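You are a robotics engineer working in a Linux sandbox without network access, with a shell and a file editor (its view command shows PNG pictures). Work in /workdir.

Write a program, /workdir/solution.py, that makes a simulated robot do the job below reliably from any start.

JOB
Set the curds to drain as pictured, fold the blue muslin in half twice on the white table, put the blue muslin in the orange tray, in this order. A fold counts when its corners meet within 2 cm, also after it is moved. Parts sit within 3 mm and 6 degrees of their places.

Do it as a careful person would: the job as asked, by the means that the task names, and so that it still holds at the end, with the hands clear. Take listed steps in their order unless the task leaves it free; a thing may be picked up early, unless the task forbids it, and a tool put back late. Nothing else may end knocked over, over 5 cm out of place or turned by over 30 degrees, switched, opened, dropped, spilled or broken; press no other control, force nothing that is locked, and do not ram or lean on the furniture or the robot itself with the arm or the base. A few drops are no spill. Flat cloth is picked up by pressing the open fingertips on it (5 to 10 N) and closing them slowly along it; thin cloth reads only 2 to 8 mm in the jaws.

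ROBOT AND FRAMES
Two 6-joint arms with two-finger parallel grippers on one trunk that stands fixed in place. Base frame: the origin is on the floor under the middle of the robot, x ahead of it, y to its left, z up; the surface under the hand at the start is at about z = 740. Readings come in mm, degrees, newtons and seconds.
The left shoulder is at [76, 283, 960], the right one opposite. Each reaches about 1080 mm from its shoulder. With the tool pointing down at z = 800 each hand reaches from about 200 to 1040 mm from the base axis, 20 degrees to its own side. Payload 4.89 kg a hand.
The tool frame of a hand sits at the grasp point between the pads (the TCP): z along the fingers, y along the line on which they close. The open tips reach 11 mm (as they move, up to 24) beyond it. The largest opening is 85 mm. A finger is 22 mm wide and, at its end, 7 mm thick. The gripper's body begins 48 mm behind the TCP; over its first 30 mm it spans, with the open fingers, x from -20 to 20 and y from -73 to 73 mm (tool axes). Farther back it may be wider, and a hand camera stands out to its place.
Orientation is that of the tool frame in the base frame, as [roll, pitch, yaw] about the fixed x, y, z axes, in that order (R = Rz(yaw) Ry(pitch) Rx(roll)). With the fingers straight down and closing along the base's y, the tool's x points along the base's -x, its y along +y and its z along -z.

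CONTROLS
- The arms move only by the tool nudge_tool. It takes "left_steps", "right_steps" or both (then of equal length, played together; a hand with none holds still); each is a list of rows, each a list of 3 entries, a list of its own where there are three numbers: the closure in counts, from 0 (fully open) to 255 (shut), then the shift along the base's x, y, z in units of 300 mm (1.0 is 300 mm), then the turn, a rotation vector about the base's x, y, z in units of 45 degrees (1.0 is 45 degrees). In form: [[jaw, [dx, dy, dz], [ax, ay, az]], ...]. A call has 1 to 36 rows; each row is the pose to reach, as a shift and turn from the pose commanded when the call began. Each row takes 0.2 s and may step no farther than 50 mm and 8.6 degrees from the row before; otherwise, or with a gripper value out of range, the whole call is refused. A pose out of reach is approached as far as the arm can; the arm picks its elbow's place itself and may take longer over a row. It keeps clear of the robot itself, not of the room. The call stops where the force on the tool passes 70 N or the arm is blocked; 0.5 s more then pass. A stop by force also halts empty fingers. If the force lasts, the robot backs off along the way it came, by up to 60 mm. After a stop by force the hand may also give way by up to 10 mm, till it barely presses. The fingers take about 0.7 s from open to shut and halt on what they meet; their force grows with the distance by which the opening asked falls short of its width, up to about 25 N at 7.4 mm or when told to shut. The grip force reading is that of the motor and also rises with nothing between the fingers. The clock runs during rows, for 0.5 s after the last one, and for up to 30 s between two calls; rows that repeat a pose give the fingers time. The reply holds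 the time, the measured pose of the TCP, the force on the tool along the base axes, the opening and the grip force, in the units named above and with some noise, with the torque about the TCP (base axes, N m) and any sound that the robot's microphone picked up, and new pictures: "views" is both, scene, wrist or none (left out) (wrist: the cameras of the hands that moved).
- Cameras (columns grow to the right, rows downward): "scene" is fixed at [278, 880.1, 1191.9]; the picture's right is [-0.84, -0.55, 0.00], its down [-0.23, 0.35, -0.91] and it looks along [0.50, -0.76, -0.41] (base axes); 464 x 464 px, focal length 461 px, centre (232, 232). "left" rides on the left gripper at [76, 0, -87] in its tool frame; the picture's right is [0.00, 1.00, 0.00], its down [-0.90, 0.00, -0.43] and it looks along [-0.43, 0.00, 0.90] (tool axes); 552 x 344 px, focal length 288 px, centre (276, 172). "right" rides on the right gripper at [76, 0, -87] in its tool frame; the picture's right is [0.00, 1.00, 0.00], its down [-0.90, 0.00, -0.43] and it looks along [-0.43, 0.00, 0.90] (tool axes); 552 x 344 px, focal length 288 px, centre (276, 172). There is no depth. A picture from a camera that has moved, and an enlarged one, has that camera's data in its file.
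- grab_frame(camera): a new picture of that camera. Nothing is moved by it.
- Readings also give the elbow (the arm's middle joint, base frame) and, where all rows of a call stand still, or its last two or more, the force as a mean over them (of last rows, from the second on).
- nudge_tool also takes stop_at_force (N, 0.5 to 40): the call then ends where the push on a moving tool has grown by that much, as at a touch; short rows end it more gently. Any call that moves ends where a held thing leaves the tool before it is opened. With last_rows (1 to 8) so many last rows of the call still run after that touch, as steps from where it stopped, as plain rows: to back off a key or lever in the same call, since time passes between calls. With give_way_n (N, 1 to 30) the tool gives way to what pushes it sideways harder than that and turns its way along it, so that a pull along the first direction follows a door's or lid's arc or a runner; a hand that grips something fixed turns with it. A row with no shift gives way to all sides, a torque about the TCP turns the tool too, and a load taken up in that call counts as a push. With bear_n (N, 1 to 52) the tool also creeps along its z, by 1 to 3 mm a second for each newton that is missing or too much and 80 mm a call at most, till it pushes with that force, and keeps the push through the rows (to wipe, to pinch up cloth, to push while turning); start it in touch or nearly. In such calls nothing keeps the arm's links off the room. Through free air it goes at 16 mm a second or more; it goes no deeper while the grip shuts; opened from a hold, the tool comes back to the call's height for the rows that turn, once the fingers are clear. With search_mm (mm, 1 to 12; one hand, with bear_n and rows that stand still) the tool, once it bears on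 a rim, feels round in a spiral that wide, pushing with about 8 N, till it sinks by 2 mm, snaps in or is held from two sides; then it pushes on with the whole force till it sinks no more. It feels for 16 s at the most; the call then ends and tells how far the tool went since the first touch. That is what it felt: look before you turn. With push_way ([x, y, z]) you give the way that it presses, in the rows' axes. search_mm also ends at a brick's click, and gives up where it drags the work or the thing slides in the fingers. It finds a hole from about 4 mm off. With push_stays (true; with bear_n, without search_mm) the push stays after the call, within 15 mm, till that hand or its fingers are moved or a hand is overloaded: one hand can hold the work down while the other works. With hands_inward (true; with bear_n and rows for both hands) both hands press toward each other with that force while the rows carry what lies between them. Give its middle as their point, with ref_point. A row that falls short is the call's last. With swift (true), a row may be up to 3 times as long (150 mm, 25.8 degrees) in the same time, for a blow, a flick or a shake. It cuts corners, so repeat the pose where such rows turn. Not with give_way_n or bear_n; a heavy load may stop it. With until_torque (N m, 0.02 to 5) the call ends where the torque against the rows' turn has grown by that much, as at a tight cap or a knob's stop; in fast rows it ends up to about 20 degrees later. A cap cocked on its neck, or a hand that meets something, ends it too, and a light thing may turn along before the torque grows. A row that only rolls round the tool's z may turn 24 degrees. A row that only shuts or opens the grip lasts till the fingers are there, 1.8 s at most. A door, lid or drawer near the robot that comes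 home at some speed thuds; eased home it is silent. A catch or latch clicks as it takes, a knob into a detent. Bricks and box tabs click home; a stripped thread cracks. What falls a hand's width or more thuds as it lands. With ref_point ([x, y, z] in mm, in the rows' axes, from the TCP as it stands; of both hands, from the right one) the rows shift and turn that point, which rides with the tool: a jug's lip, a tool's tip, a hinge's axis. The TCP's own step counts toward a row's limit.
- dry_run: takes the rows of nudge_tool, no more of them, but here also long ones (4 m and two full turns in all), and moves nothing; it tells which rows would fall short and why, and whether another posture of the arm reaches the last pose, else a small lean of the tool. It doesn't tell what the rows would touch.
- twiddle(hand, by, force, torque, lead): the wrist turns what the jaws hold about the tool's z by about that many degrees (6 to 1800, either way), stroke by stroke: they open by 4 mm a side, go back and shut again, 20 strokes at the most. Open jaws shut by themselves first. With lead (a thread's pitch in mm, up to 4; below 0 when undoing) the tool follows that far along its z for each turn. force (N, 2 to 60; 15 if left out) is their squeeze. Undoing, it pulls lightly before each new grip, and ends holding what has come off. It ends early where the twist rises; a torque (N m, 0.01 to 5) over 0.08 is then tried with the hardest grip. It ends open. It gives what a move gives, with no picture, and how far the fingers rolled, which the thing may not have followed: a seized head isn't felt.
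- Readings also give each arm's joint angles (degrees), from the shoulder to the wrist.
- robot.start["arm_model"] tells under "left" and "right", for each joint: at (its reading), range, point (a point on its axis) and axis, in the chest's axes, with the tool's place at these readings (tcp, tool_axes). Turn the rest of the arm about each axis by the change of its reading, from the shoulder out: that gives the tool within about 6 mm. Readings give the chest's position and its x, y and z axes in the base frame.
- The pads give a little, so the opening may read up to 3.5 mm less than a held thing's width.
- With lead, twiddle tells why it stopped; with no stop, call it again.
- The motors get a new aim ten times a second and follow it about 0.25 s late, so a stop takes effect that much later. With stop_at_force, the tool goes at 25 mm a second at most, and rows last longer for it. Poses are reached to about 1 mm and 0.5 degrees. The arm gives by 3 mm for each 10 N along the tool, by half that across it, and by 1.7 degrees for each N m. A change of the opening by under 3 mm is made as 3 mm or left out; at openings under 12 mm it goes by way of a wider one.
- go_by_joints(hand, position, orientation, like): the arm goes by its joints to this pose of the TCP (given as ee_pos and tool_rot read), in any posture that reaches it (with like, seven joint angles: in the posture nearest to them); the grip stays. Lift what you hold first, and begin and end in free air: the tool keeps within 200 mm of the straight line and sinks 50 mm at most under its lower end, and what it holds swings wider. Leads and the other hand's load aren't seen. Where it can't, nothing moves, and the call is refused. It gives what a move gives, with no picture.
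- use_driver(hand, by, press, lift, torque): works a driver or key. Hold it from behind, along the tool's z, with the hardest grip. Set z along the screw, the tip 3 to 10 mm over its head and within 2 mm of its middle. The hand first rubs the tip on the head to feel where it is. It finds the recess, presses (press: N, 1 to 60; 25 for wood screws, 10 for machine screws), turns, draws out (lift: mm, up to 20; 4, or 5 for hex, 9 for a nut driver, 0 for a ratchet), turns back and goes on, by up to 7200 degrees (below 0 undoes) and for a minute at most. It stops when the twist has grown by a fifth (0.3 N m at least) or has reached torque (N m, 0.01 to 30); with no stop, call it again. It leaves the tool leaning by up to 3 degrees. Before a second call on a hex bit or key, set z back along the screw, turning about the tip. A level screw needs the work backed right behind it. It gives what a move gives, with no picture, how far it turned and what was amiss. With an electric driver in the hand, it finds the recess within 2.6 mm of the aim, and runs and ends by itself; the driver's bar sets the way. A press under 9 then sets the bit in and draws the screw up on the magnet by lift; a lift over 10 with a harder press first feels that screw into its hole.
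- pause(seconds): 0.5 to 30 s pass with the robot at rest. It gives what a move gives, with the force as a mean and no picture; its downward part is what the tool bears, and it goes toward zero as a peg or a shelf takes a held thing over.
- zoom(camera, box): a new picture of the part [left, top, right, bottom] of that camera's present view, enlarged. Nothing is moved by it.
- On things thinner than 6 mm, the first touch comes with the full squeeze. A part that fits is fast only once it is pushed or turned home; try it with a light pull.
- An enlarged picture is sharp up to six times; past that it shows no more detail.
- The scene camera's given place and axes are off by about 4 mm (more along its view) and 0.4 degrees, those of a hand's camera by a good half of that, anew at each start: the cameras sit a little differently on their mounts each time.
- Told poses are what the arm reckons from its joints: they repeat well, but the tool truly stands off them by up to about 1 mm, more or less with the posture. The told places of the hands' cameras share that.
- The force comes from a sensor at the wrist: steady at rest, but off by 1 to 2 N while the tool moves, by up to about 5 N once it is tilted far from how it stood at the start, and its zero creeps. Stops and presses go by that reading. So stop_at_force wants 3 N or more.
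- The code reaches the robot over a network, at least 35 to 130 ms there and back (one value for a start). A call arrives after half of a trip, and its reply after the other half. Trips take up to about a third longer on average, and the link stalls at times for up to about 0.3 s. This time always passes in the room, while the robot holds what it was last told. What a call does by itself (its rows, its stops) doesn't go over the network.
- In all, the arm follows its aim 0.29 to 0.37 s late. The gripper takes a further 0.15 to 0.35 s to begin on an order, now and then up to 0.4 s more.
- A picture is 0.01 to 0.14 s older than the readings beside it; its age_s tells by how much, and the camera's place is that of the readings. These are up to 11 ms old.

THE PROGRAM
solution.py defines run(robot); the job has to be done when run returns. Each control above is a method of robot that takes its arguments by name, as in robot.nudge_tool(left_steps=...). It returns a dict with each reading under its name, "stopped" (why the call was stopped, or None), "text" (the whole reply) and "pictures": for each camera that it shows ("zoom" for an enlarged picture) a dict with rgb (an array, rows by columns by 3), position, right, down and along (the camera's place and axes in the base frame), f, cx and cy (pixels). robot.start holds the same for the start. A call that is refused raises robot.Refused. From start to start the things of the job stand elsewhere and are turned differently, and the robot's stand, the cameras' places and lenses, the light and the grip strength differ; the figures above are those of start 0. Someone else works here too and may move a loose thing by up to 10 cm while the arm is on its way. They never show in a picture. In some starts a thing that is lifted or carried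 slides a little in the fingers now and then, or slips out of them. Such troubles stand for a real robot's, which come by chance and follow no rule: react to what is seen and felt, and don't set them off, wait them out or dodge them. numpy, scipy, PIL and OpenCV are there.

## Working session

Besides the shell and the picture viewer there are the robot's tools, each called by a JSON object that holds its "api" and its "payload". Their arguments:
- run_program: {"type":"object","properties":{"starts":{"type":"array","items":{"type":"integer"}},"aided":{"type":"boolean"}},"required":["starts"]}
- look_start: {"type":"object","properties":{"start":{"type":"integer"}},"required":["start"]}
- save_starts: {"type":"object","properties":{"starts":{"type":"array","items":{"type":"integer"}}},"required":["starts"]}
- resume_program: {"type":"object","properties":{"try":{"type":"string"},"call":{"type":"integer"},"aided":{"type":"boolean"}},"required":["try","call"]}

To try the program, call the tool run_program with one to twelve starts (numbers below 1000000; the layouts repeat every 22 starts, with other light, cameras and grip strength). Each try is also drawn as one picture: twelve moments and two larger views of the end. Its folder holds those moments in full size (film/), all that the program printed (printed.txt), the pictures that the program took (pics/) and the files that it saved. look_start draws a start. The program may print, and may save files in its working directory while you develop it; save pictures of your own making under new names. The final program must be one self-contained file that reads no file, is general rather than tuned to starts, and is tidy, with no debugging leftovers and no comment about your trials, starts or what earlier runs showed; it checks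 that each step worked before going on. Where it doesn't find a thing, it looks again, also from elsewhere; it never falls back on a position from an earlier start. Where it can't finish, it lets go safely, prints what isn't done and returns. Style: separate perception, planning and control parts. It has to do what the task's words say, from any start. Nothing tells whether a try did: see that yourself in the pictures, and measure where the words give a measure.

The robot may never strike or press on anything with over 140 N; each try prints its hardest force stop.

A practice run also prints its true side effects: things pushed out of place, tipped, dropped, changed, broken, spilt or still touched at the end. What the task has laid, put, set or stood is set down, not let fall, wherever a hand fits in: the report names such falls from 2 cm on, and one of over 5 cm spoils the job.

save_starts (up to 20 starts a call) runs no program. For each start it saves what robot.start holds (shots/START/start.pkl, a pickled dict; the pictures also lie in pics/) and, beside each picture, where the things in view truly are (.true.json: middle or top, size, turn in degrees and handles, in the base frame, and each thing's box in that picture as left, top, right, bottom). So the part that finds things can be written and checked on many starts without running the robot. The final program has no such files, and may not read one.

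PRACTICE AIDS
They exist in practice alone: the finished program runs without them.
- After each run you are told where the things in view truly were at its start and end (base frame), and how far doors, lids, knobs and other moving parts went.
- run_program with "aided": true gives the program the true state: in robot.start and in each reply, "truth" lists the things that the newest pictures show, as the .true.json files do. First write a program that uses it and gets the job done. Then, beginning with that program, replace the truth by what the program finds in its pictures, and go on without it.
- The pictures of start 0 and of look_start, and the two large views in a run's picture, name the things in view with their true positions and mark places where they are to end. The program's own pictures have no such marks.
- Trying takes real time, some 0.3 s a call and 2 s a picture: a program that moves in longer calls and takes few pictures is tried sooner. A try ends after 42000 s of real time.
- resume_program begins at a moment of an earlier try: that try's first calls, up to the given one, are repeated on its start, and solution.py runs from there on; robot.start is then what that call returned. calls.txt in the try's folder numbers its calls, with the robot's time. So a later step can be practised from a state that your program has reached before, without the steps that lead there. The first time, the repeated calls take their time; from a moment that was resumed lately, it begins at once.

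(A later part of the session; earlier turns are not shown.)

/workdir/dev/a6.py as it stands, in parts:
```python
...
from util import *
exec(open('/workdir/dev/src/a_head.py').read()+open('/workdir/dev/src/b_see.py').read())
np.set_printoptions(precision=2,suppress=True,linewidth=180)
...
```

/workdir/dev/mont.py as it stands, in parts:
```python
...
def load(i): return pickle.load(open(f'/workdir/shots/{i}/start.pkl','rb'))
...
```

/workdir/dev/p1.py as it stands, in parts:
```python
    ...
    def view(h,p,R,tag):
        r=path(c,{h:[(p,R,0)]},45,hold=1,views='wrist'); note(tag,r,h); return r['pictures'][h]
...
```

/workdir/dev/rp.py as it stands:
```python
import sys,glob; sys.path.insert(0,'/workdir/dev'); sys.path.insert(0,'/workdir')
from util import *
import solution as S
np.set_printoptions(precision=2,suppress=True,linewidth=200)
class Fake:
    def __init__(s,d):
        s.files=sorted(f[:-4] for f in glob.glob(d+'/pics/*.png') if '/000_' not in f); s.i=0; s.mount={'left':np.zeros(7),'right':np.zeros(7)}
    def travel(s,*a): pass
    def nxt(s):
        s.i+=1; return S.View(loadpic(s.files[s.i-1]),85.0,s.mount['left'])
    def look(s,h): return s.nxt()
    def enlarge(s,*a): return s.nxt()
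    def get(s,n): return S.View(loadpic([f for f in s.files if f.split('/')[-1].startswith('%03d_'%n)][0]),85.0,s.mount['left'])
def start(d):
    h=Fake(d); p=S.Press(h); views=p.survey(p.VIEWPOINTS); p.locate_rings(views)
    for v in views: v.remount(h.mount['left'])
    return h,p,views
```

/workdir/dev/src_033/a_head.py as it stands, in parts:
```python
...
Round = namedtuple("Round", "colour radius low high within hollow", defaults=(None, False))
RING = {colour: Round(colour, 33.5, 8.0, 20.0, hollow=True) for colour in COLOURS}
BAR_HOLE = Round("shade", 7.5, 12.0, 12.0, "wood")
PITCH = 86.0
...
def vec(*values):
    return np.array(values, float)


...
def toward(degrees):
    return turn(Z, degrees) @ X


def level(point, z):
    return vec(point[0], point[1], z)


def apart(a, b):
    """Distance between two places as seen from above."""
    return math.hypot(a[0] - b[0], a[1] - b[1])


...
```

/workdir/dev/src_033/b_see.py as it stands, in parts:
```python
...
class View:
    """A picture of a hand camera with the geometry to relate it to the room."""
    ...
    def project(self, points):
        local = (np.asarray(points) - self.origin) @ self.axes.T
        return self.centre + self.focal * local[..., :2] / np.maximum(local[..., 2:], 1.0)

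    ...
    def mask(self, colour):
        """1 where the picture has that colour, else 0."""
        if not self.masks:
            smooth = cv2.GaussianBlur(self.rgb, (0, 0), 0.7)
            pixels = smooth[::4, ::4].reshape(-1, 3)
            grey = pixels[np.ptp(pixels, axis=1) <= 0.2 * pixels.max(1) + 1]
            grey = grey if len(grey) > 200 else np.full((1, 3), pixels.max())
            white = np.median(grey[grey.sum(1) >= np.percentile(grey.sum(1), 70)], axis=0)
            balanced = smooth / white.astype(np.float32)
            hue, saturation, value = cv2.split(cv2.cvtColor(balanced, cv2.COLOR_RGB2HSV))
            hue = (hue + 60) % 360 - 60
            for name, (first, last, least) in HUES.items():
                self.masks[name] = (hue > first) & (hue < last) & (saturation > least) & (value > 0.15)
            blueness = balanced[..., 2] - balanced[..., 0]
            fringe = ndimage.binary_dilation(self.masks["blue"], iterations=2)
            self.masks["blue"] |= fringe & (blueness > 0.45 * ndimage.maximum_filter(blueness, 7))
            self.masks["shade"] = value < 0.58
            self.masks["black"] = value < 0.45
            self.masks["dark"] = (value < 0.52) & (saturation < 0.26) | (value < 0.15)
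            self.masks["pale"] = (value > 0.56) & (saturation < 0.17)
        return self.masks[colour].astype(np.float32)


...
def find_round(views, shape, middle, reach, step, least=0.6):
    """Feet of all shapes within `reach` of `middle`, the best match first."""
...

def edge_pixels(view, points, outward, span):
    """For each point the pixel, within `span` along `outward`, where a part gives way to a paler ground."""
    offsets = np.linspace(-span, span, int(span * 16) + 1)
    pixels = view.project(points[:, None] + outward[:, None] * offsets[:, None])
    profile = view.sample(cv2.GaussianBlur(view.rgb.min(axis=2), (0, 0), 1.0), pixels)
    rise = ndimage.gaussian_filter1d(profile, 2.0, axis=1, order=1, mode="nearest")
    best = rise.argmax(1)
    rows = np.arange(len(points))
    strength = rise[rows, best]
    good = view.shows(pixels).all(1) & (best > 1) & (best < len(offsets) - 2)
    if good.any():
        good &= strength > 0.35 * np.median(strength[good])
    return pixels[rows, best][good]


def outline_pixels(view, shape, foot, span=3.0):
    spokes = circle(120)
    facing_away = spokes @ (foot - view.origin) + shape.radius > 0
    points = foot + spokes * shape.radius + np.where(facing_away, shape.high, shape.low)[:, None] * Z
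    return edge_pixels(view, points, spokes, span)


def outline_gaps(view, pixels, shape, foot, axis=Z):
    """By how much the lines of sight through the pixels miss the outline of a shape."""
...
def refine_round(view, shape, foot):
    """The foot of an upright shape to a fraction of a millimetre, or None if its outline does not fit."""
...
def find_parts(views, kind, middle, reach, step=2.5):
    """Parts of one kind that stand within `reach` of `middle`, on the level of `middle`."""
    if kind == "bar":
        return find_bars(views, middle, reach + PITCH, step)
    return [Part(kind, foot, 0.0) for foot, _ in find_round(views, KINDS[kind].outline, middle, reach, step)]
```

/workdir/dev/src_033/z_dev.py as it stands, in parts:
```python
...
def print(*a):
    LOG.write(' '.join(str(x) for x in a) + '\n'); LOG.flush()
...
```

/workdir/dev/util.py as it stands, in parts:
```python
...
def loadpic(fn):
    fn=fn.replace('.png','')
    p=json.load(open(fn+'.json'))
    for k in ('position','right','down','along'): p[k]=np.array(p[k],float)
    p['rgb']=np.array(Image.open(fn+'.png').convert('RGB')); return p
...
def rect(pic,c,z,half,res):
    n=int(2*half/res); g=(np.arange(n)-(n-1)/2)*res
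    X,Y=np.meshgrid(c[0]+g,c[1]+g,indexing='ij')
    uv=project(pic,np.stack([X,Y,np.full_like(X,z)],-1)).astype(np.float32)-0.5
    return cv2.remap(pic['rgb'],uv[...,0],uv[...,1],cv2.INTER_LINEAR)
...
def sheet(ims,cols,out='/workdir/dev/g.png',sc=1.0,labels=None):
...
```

View /workdir/dev/g.png

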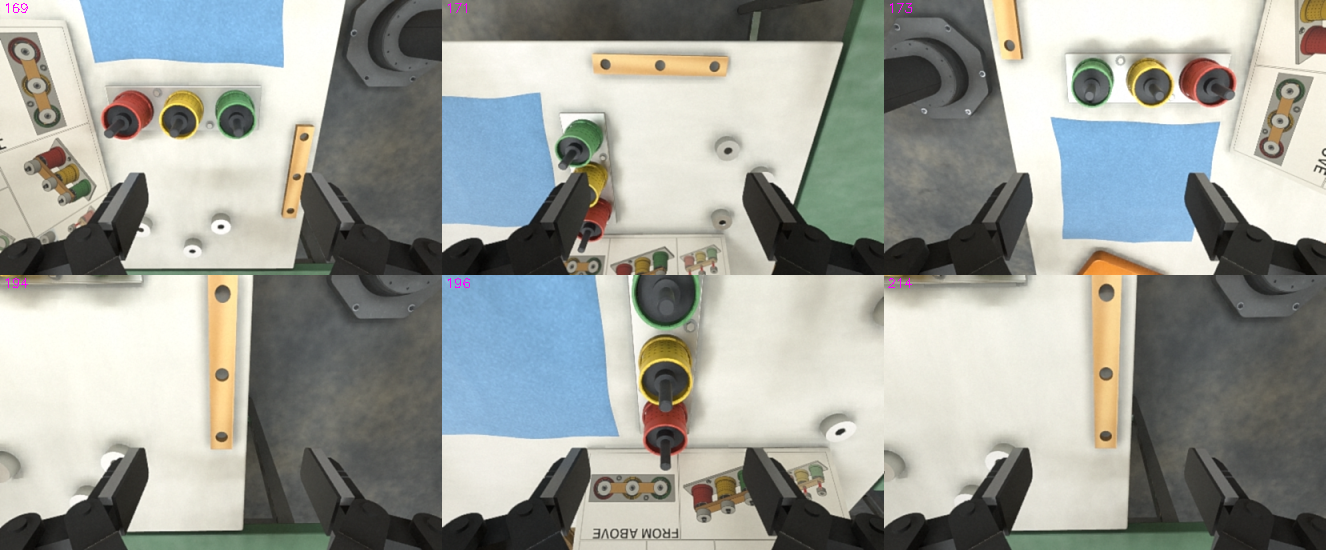

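```bash
cd /workdir && python3 - <<'E'
p='dev/src/b_see.py'; s=open(p).read()
s=s.replace('''            self.masks["black"] =''','''            self.masks["hole"] = self.masks["shade"] | ndimage.binary_fill_holes(self.masks["wood"]) & ~self.masks["wood"]
            self.masks["black"] =''')
s=s.replace('''def edge_pixels(view, points, outward, span):
    """For each point the pixel, within `span` along `outward`, where a part gives way to a paler ground."""''','''def edge_pixels(view, image, points, outward, span):
    """For each point the pixel, within `span` along `outward`, where the image of a view brightens most steeply."""''')
s=s.replace("cv2.GaussianBlur(view.rgb.min(axis=2), (0, 0), 1.0)","cv2.GaussianBlur(image, (0, 0), 1.0)")
s=s.replace("    return edge_pixels(view, points, spokes, span)","""    image = view.rgb.max(axis=2) if shape.within == "wood" else view.rgb.min(axis=2)
    return edge_pixels(view, image, points, spokes, span)""")
open(p,'w').write(s)
p='dev/src/a_head.py'; s=open(p).read()
s=s.replace('BAR_HOLE = Round("shade"','BAR_HOLE = Round("hole"')
open(p,'w').write(s)
E
grep -n "edge_pixels" dev/src/*.py; sh dev/mk.sh final; cat > dev/d7.py <<'E'
from rp import *
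import importlib.util, multiprocessing as mp, json
spec=importlib.util.spec_from_file_location('O','/workdir/dev/final_036.py'); O=importlib.util.module_from_spec(spec); spec.loader.exec_module(O)
def one(d):
    s=int(d.split('start')[1]); h,p,views=start(d)
    T=[t for f in glob.glob('/workdir/shots/%d/pics/*.true.json'%(s%22)) for t in (lambda j:j if isinstance(j,list) else j.get('things',j.get('truth')))(json.load(open(f))) if t['name']=='pressing bar'][0]
    c=S.level(T['centre'],740); out='%d'%s
    for M in (O,S):
        vs=[M.View(dict(rgb=v.rgb,position=v.told_origin,right=v.told_axes[0],down=v.told_axes[1],along=v.told_axes[2],f=v.told_focal,cx=v.centre[0],cy=v.centre[1]),85.0,h.mount['left']) for v in views]
        out+=' | %s'%np.array([x[1] for x in M.find_round(vs,M.BAR_HOLE,*p.AREA,2.5,0.3)])
        for i,f in enumerate(h.files):
            if i>18 and f.endswith('left') and all(x.endswith('zoom') for x in h.files[i+1:i+4]) and i+4<len(h.files):
                v=M.View(loadpic(f),85.0,h.mount['left']); b=M.find_parts([v],'bar',c,110,1.5)
                if not b: out+=' none'; continue
                b=b[0]; N=[];H=[]
                for z in h.files[i+1:i+4]:
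                    z=M.View(loadpic(z),85.0,h.mount['left'])
                    q=min([b.foot+S.toward(b.direction)*86*k for k in (-1,0,1)],key=lambda q:np.linalg.norm(z.project(q+12*S.Z)-S.vec(276,172)))
                    r=M.refine_round(z,M.BAR_HOLE,q); H.append(r)
                    if r is not None: g=M.outline_gaps(z,M.outline_pixels(z,M.BAR_HOLE,r,1.5),M.BAR_HOLE,r); N.append(int((np.abs(g-np.median(g))<.6).sum()))
                out+=' n%s'%N+(' e%s %.1f %.1f'%((H[1]-c)[:2].round(1),S.apart(H[0],H[1]),S.apart(H[1],H[2])) if len(N)==3 else '')
                break
    return out
if __name__=='__main__':
    for o in mp.Pool(6).map(one,sorted(glob.glob('/workdir/runs/036_start1*'))[1:]): print(o)
E
cd dev && python3 d7.py
```

```text
dev/src/b_see.py:120:def edge_pixels(view, image, points, outward, span):
dev/src/b_see.py:140:    return edge_pixels(view, image, points, spokes, span)
111 | [0.98 0.98 0.96] n[105, 120, 120] e[ 0.1 -1.1] 85.9 85.8 | [0.98 0.98 0.96] n[120, 120, 120] e[ 0.1 -1.1] 86.0 85.8
112 | [0.98 0.98 0.98] n[120, 87, 98] e[-0.6  0.9] 85.9 85.9 | [0.98 0.98 0.98] n[120, 120, 120] e[-0.6  0.9] 85.9 85.9
113 | [0.98 0.98 0.97] n[120, 110, 100] e[-0.1 -1.1] 86.0 86.2 | [0.98 0.98 0.97] n[120, 120, 120] e[-0.1 -1.1] 86.0 86.2
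114 | [0.98 0.98 0.97] n[120, 103, 107] e[ 0.6 -0.4] 86.0 86.1 | [0.98 0.98 0.97] n[120, 120, 120] e[ 0.6 -0.4] 86.0 86.1
115 | [0.99 0.99 0.99] n[120, 120, 112] e[0.3 1. ] 86.1 85.9 | [0.99 0.99 0.99] n[120, 120, 120] e[0.3 1. ] 86.1 86.0
116 | [0.99 0.99 0.97] n[113, 114, 120] e[ 0.1 -0.1] 86.2 86.0 | [0.99 0.99 0.97] n[120, 120, 120] e[ 0.1 -0.1] 86.2 86.0
117 | [0.98 0.98 0.98] n[108, 120, 120] e[ 1.  -0.4] 85.6 85.6 | [0.98 0.98 0.98] n[120, 120, 120] e[ 1.  -0.4] 85.7 85.6
118 | [0.99 0.97 0.97] n[106, 120, 120] e[ 0.2 -0.9] 86.0 85.8 | [0.99 0.97 0.97] n[120, 120, 120] e[ 0.2 -0.8] 86.1 85.8
119 | [0.99 0.99 0.99] n[120, 120, 107] e[-0.6 -0.2] 85.9 86.1 | [0.99 0.99 0.99] n[120, 120, 120] e[-0.6 -0.2] 85.9 86.1
120 | [0.98 0.95 0.49] n[102, 120, 120] e[0.2 0.6] 86.1 86.1 | [0.98 0.96 0.5 ] n[120, 120, 120] e[0.2 0.6] 86.1 86.1
121 | [0.9  0.9  0.66] n[120, 120, 120] e[-0.1 -1.2] 85.8 85.6 | [0.9  0.9  0.66] n[120, 120, 120] e[-0.1 -1.2] 85.9 85.6
```

{"api": "save_starts", "payload": {"starts": [220,221,222,223,224,225,226,227,228,229,230,231,232,233,234,235,242,243,244,245]}}

```text
shots/220: start.pkl, pics/000_scene.true.json, pics/000_right.true.json, pics/000_left.true.json
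shots/221: start.pkl, pics/000_scene.true.json, pics/000_right.true.json, pics/000_left.true.json
shots/222: start.pkl, pics/000_scene.true.json, pics/000_right.true.json, pics/000_left.true.json
shots/223: start.pkl, pics/000_scene.true.json, pics/000_right.true.json, pics/000_left.true.json
shots/224: start.pkl, pics/000_scene.true.json, pics/000_right.true.json, pics/000_left.true.json
shots/225: start.pkl, pics/000_scene.true.json, pics/000_right.true.json, pics/000_left.true.json
shots/226: start.pkl, pics/000_scene.true.json, pics/000_right.true.json, pics/000_left.true.json
shots/227: start.pkl, pics/000_scene.true.json, pics/000_right.true.json, pics/000_left.true.json
shots/228: start.pkl, pics/000_scene.true.json, pics/000_right.true.json, pics/000_left.true.json
shots/229: start.pkl, pics/000_scene.true.json, pics/000_right.true.json, pics/000_left.true.json
shots/230: start.pkl, pics/000_scene.true.json, pics/000_right.true.json, pics/000_left.true.json
shots/231: start.pkl, pics/000_scene.true.json, pics/000_right.true.json, pics/000_left.true.json
shots/232: start.pkl, pics/000_scene.true.json, pics/000_right.true.json, pics/000_left.true.json
shots/233: start.pkl, pics/000_scene.true.json, pics/000_right.true.json, pics/000_left.true.json
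shots/234: start.pkl, pics/000_scene.true.json, pics/000_right.true.json, pics/000_left.true.json
shots/235: start.pkl, pics/000_scene.true.json, pics/000_right.true.json, pics/000_left.true.json
shots/242: start.pkl, pics/000_scene.true.json, pics/000_right.true.json, pics/000_left.true.json
shots/243: start.pkl, pics/000_scene.true.json, pics/000_right.true.json, pics/000_left.true.json
shots/244: start.pkl, pics/000_scene.true.json, pics/000_right.true.json, pics/000_left.true.json
shots/245: start.pkl, pics/000_scene.true.json, pics/000_right.true.json, pics/000_left.true.json
```

```bash
cd /workdir && cat > dev/d6.py <<'E'
from rp import *
ims=[];lab=[]
for s,ns in ((120,(9,194,169)),(121,(4,6,9))):
    h=Fake('/workdir/runs/036_start%d'%s)
    for n in ns:
        v=h.get(n); c=S.vec(634,242,752) if s==120 else S.vec(665,287,752)
        p=loadpic([f for f in h.files if f.split('/')[-1].startswith('%03d_'%n)][0])
        a=rect(p,c,752,120,1.0)[90:150] if s==120 else rect(p,c,752,120,1.0)[75:165]
        p['rgb']=(np.dstack([v.mask('wood'),v.mask('hole'),v.mask('yellow')])*255).astype(np.uint8)
        b=rect(p,c,752,120,1.0)[90:150] if s==120 else rect(p,c,752,120,1.0)[75:165]
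        ims.append(np.vstack([a,b])); lab.append('%d %d'%(s,n))
sheet(ims,3,labels=lab,sc=1.6)
E
cd dev && python3 d6.py
```

```text
(no output)
```

View /workdir/dev/g.png

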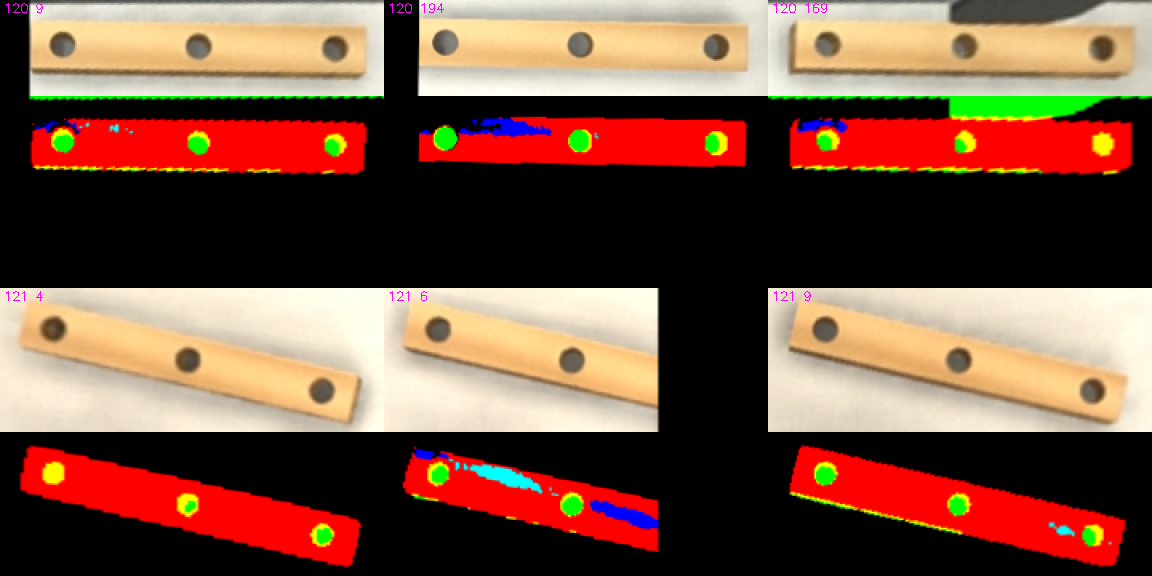

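```bash
cd /workdir; wc -l dev/src/*; cat dev/src/a_head* dev/src/b_see*
```

```text
   85 dev/src/a_head.py
  218 dev/src/b_see.py
   93 dev/src/c_held.py
   87 dev/src/c_map.py
  161 dev/src/d_plan.py
   79 dev/src/d_sheet.py
  145 dev/src/e_control.py
  218 dev/src/f_press.py
  241 dev/src/g_muslin.py
   20 dev/src/y_run.py
   62 dev/src/z_dev.py
 1409 total
"""Sets the curds to drain, folds the muslin in half twice and lays it in the tray.

Lengths are in mm, angles in degrees, and places in the robot's base frame.
The file has four parts: perception, planning, control, and the steps of the job.
"""
import itertools
import math
from collections import namedtuple

import cv2
import numpy as np
from scipy import ndimage
from scipy.optimize import least_squares
from scipy.spatial.transform import Rotation

X, Y, Z = np.eye(3)
TABLE = 740.0
COLOURS = ("green", "yellow", "red")

# A round outline: its colour, its radius, its lower and upper end above the part's foot,
# for a hole the colour that lies around it, and whether the pale ground shows through its middle.
Round = namedtuple("Round", "colour radius low high within hollow", defaults=(None, False))
RING = {colour: Round(colour, 33.5, 8.0, 20.0, hollow=True) for colour in COLOURS}
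BAR_HOLE = Round("hole", 7.5, 12.0, 12.0, "wood")
PITCH = 86.0

# A kind of part: the outline it is known by, its width in the jaws, the heights above its foot of the
# fingertips and of the pads' middle, and the heights of its foot where it enters its place and where it rests.
Kind = namedtuple("Kind", "outline width tips pads entry seat")
KINDS = {
    **{colour + " mould": Kind(Round(colour, 29.0, 0.0, 60.0), 58.0, 30.0, 46.0, 760.0, 748.0) for colour in COLOURS},
    "follower": Kind(Round("dark", 25.0, 0.0, 5.0), 13.0, 30.0, 46.0, 808.0, 792.0),
    "bar": Kind(BAR_HOLE, 30.0, 2.5, 7.0, 852.0, 811.0),
    "weight": Kind(Round("black", 7.25, 19.0, 19.0, "pale"), 42.0, 3.0, 13.0, 852.0, 823.0),
}
Part = namedtuple("Part", "kind foot direction")

TRAY_SIDE, TRAY_HEIGHT, TRAY_FLOOR = 220.0, 30.0, 4.0
Box = namedtuple("Box", "centre size yaw")
# The table's edge toward the robot. In its frame x leads onto the table, y along it to the left and z up.
Edge = namedtuple("Edge", "origin yaw")


class Trouble(Exception):
    """The job cannot go on."""


class Mishap(Trouble):
    """A step did not work out, but may be tried again."""


def vec(*values):
    return np.array(values, float)


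def unit(v):
    return v / np.linalg.norm(v)


def turn(axis, degrees):
    return Rotation.from_rotvec(np.asarray(axis, float) * degrees, degrees=True).as_matrix()


def heading(v):
    return math.degrees(math.atan2(v[1], v[0]))


def toward(degrees):
    return turn(Z, degrees) @ X


def level(point, z):
    return vec(point[0], point[1], z)


def apart(a, b):
    """Distance between two places as seen from above."""
    return math.hypot(a[0] - b[0], a[1] - b[1])


def circle(count):
    angles = np.linspace(0, 2 * np.pi, count, endpoint=False)
    return np.stack([np.cos(angles), np.sin(angles), 0 * angles], 1)


# ---------------------------------------------------------------- perception

# Hue range and least saturation of each colour, after white balance.
HUES = {"red": (-14, 15, 0.33), "orange": (17, 34, 0.4), "wood": (27, 40, 0.28),
        "yellow": (40, 56, 0.33), "green": (90, 150, 0.17), "blue": (195, 226, 0.28)}


class View:
    """A picture of a hand camera with the geometry to relate it to the room."""

    def __init__(self, picture, opening, mount=np.zeros(7)):
        self.rgb = np.asarray(picture["rgb"], np.float32)
        self.told_origin = np.array(picture["position"], float)
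        self.told_axes = np.array([picture[name] for name in ("right", "down", "along")], float)
        self.told_focal = picture["f"]
        self.centre = vec(picture["cx"], picture["cy"])
        self.opening = opening
        self.masks = {}
        self.remount(mount)

    def remount(self, mount):
        """Applies the camera's shift (mm) and turn (degrees) on its mount and its lens's error (percent)."""
        self.origin = self.told_origin + mount[:3] @ self.told_axes
        self.axes = Rotation.from_rotvec(mount[3:6], degrees=True).as_matrix() @ self.told_axes
        self.focal = self.told_focal * (1 + mount[6] / 100)

    def project(self, points):
        local = (np.asarray(points) - self.origin) @ self.axes.T
        return self.centre + self.focal * local[..., :2] / np.maximum(local[..., 2:], 1.0)

    def rays(self, pixels):
        return (np.asarray(pixels) - self.centre) / self.focal @ self.axes[:2] + self.axes[2]

    def on_level(self, pixels, z):
        rays = self.rays(pixels)
        return self.origin + rays * (z - self.origin[2]) / rays[..., 2:]

    def shows(self, pixels):
        """Whether pixels lie in the picture and are not hidden by the fingers."""
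        size = vec(*self.rgb.shape[1::-1])
        slope = (pixels - self.centre) / self.focal
        hidden = (slope[..., 1] > 0.07) & (np.abs(slope[..., 0]) > (self.opening / 2 - 2) / 137)
        return np.all((pixels > 2) & (pixels < size - 2), axis=-1) & ~hidden

    @staticmethod
    def sample(image, pixels):
        return ndimage.map_coordinates(image, [pixels[..., 1] - 0.5, pixels[..., 0] - 0.5], order=1, mode="nearest")

    def mask(self, colour):
        """1 where the picture has that colour, else 0."""
        if not self.masks:
            smooth = cv2.GaussianBlur(self.rgb, (0, 0), 0.7)
            pixels = smooth[::4, ::4].reshape(-1, 3)
            grey = pixels[np.ptp(pixels, axis=1) <= 0.2 * pixels.max(1) + 1]
            grey = grey if len(grey) > 200 else np.full((1, 3), pixels.max())
            white = np.median(grey[grey.sum(1) >= np.percentile(grey.sum(1), 70)], axis=0)
            balanced = smooth / white.astype(np.float32)
            hue, saturation, value = cv2.split(cv2.cvtColor(balanced, cv2.COLOR_RGB2HSV))
            hue = (hue + 60) % 360 - 60
            for name, (first, last, least) in HUES.items():
                self.masks[name] = (hue > first) & (hue < last) & (saturation > least) & (value > 0.15)
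            blueness = balanced[..., 2] - balanced[..., 0]
            fringe = ndimage.binary_dilation(self.masks["blue"], iterations=2)
            self.masks["blue"] |= fringe & (blueness > 0.45 * ndimage.maximum_filter(blueness, 7))
            self.masks["shade"] = value < 0.58
            self.masks["hole"] = self.masks["shade"] | ndimage.binary_fill_holes(self.masks["wood"]) & ~self.masks["wood"]
            self.masks["black"] = value < 0.45
            self.masks["dark"] = (value < 0.52) & (saturation < 0.26) | (value < 0.15)
            self.masks["pale"] = (value > 0.56) & (saturation < 0.17)
        return self.masks[colour].astype(np.float32)


def outline_match(view, shape, feet):
    """How well the outline of a shape standing at each of the feet shows in a view (1 at best),
    and the share of that outline which is in sight."""
    spokes = circle(16)
    facing_away = (feet - view.origin) @ spokes.T + shape.radius > 0
    centres = feet[:, None] + np.where(facing_away, shape.high, shape.low)[..., None] * Z

    blur = np.maximum(1.0, 0.95 * np.linalg.norm(feet - view.origin, axis=1) / view.focal)[:, None, None]

    def at(gap):
        return view.project(centres + spokes * (shape.radius + gap))

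    own = view.mask(shape.colour)
    seen = view.shows(at(-2.5)) & view.shows(at(3.0))
    if shape.within:
        around = np.minimum(*(view.sample(view.mask(shape.within), at(gap)) for gap in (4.0, 5.5)))
        unbroken = np.sort(np.where(seen, around, 1.0), axis=1)[:, :4].mean(1, keepdims=True)
        match = view.sample(own, at(-3.5)) * unbroken
    else:
        core = view.sample(view.mask("pale"), at(-0.75 * shape.radius)).mean(1, keepdims=True)
        inward = 2.0 if shape.hollow else 2.5 * blur
        match = view.sample(own, at(-inward)) * (1 - view.sample(own, at(3.5 * blur)))
        match *= core if shape.hollow else 1 - core
    return (match * seen).sum(1) / np.maximum(seen.sum(1), 1), seen.mean(1)


def find_round(views, shape, middle, reach, step, least=0.6):
    """Feet of all shapes within `reach` of `middle`, the best match first."""
    ticks = np.arange(-reach, reach + step / 2, step)
    feet = np.stack(np.meshgrid(middle[0] + ticks, middle[1] + ticks, [middle[2]], indexing="ij"), -1).reshape(-1, 3)
    total, weight = np.zeros(len(feet)), np.zeros(len(feet))
    rim = feet[:, None] + circle(4) * (shape.radius - 2.5) + Z * shape.high
    hopeful = np.any([view.sample(view.mask(shape.colour), view.project(rim)).sum(1) > 1.5 for view in views], axis=0)
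    for view in views:
        match, share = outline_match(view, shape, feet[hopeful])
        share = np.where(share > 0.55, share, 0.0)
        total[hopeful] += match * share
        weight[hopeful] += share
    score = ndimage.gaussian_filter((total / np.maximum(weight, 0.8)).reshape(len(ticks), -1), 1.0 / step)
    peaks = np.flatnonzero((score == ndimage.maximum_filter(score, 5)) & (score > least))
    found = []
    for index in peaks[np.argsort(-score.flat[peaks])]:
        if all(apart(feet[index], other) > 2 * max(shape.radius, 15.0) - 8 for other, _ in found):
            found.append((feet[index], score.flat[index]))
    return found


def edge_pixels(view, image, points, outward, span):
    """For each point the pixel, within `span` along `outward`, where the image of a view brightens most steeply."""
    offsets = np.linspace(-span, span, int(span * 16) + 1)
    pixels = view.project(points[:, None] + outward[:, None] * offsets[:, None])
    profile = view.sample(cv2.GaussianBlur(image, (0, 0), 1.0), pixels)
    rise = ndimage.gaussian_filter1d(profile, 2.0, axis=1, order=1, mode="nearest")
    best = rise.argmax(1)
    rows = np.arange(len(points))
    strength = rise[rows, best]
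    good = view.shows(pixels).all(1) & (best > 1) & (best < len(offsets) - 2)
    if good.any():
        good &= strength > 0.35 * np.median(strength[good])
    return pixels[rows, best][good]


def outline_pixels(view, shape, foot, span=3.0):
    spokes = circle(120)
    facing_away = spokes @ (foot - view.origin) + shape.radius > 0
    points = foot + spokes * shape.radius + np.where(facing_away, shape.high, shape.low)[:, None] * Z
    image = view.rgb.max(axis=2) if shape.within == "wood" else view.rgb.min(axis=2)
    return edge_pixels(view, image, points, spokes, span)


def outline_gaps(view, pixels, shape, foot, axis=Z):
    """By how much the lines of sight through the pixels miss the outline of a shape."""
    rays = view.rays(pixels)
    start = view.origin - foot
    drift = rays / (rays @ axis)[:, None] - axis
    base = start - axis * (start @ axis) - drift * (start @ axis)
    height = np.clip(-(base * drift).sum(1) / ((drift * drift).sum(1) + 1e-9), shape.low, shape.high)
    return np.linalg.norm(base + drift * height[:, None], axis=1) - shape.radius


def refine_round(view, shape, foot):
    """The foot of an upright shape to a fraction of a millimetre, or None if its outline does not fit."""
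    for span in (3.5, 1.5):
        pixels = outline_pixels(view, shape, foot, span)
        if len(pixels) < 40:
            return None
        fit = least_squares(lambda q: outline_gaps(view, pixels, shape, vec(q[0], q[1], foot[2])) - q[2],
                            [foot[0], foot[1], 0.0], loss="cauchy", f_scale=0.25)
        foot = vec(fit.x[0], fit.x[1], foot[2])
    return foot if np.sum(np.abs(fit.fun) < 0.6) >= 40 and abs(fit.x[2]) < 1.5 else None


def find_plate(view, middle, reach):
    """The three rings in their row on the plate, by colour, or None."""
    found = [find_round([view], RING[colour], middle, reach, 2.0, 0.25)[:3] for colour in COLOURS]
    rows = []
    for trio in itertools.product(*found):
        spans = sorted(apart(a[0], b[0]) for a, b in itertools.combinations(trio, 2))
        if np.abs(np.array(spans) - vec(1, 1, 2) * PITCH).max() < 7:
            rows.append((sum(score for _, score in trio), [foot for foot, _ in trio]))
    return dict(zip(COLOURS, max(rows, key=lambda row: row[0])[1])) if rows else None


def calibrate(sightings):
    """The camera's mount errors and the rings' places that best agree with all sightings.
    A sighting is a view, a ring's colour and where that ring seemed to be in it."""
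    edges = [(view, colour, outline_pixels(view, RING[colour], foot, 1.5)) for view, colour, foot in sightings]
    seen = {colour: foot for _, colour, foot in sightings}
    spread = vec(2.5, 2.5, 4.0, 0.2, 0.2, 0.2, 1.0)
    order = sorted(COLOURS, key=lambda colour: seen[colour][0])

    def places(q):
        return {colour: vec(q[7], q[8], TABLE) + toward(q[9]) * PITCH * (k - 1) for k, colour in enumerate(order)}

    def gaps(q):
        parts = [0.3 * q[:7] / spread]
        for view, colour, pixels in edges:
            view.remount(q[:7])
            parts.append(outline_gaps(view, pixels, RING[colour], places(q)[colour]) - q[10])
        return np.concatenate(parts)

    first = [0] * 7 + list(seen[order[1]][:2]) + [heading(seen[order[2]] - seen[order[0]]), 0]
    fit = least_squares(gaps, first, loss="soft_l1", f_scale=0.3)
    if np.median(np.abs(fit.fun)) > 0.4:
        raise Trouble("the rings on the plate could not be measured")
    return fit.x[:7], places(fit.x)


def find_bars(views, middle, reach, step):
    """Bars near `middle`, each known by its three holes in a row."""
    holes = [foot for foot, _ in find_round(views, BAR_HOLE, middle, reach, step)]
    bars = []
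    for centre in holes:
        ends = [hole for hole in holes if abs(apart(hole, centre) - PITCH) < 7]
        if len(ends) == 2 and abs(apart(*ends) - 2 * PITCH) < 8:
            bars.append(Part("bar", centre, heading(ends[1] - ends[0])))
    return bars


def find_parts(views, kind, middle, reach, step=2.5):
    """Parts of one kind that stand within `reach` of `middle`, on the level of `middle`."""
    if kind == "bar":
        return find_bars(views, middle, reach + PITCH, step)
    return [Part(kind, foot, 0.0) for foot, _ in find_round(views, KINDS[kind].outline, middle, reach, step)]
```

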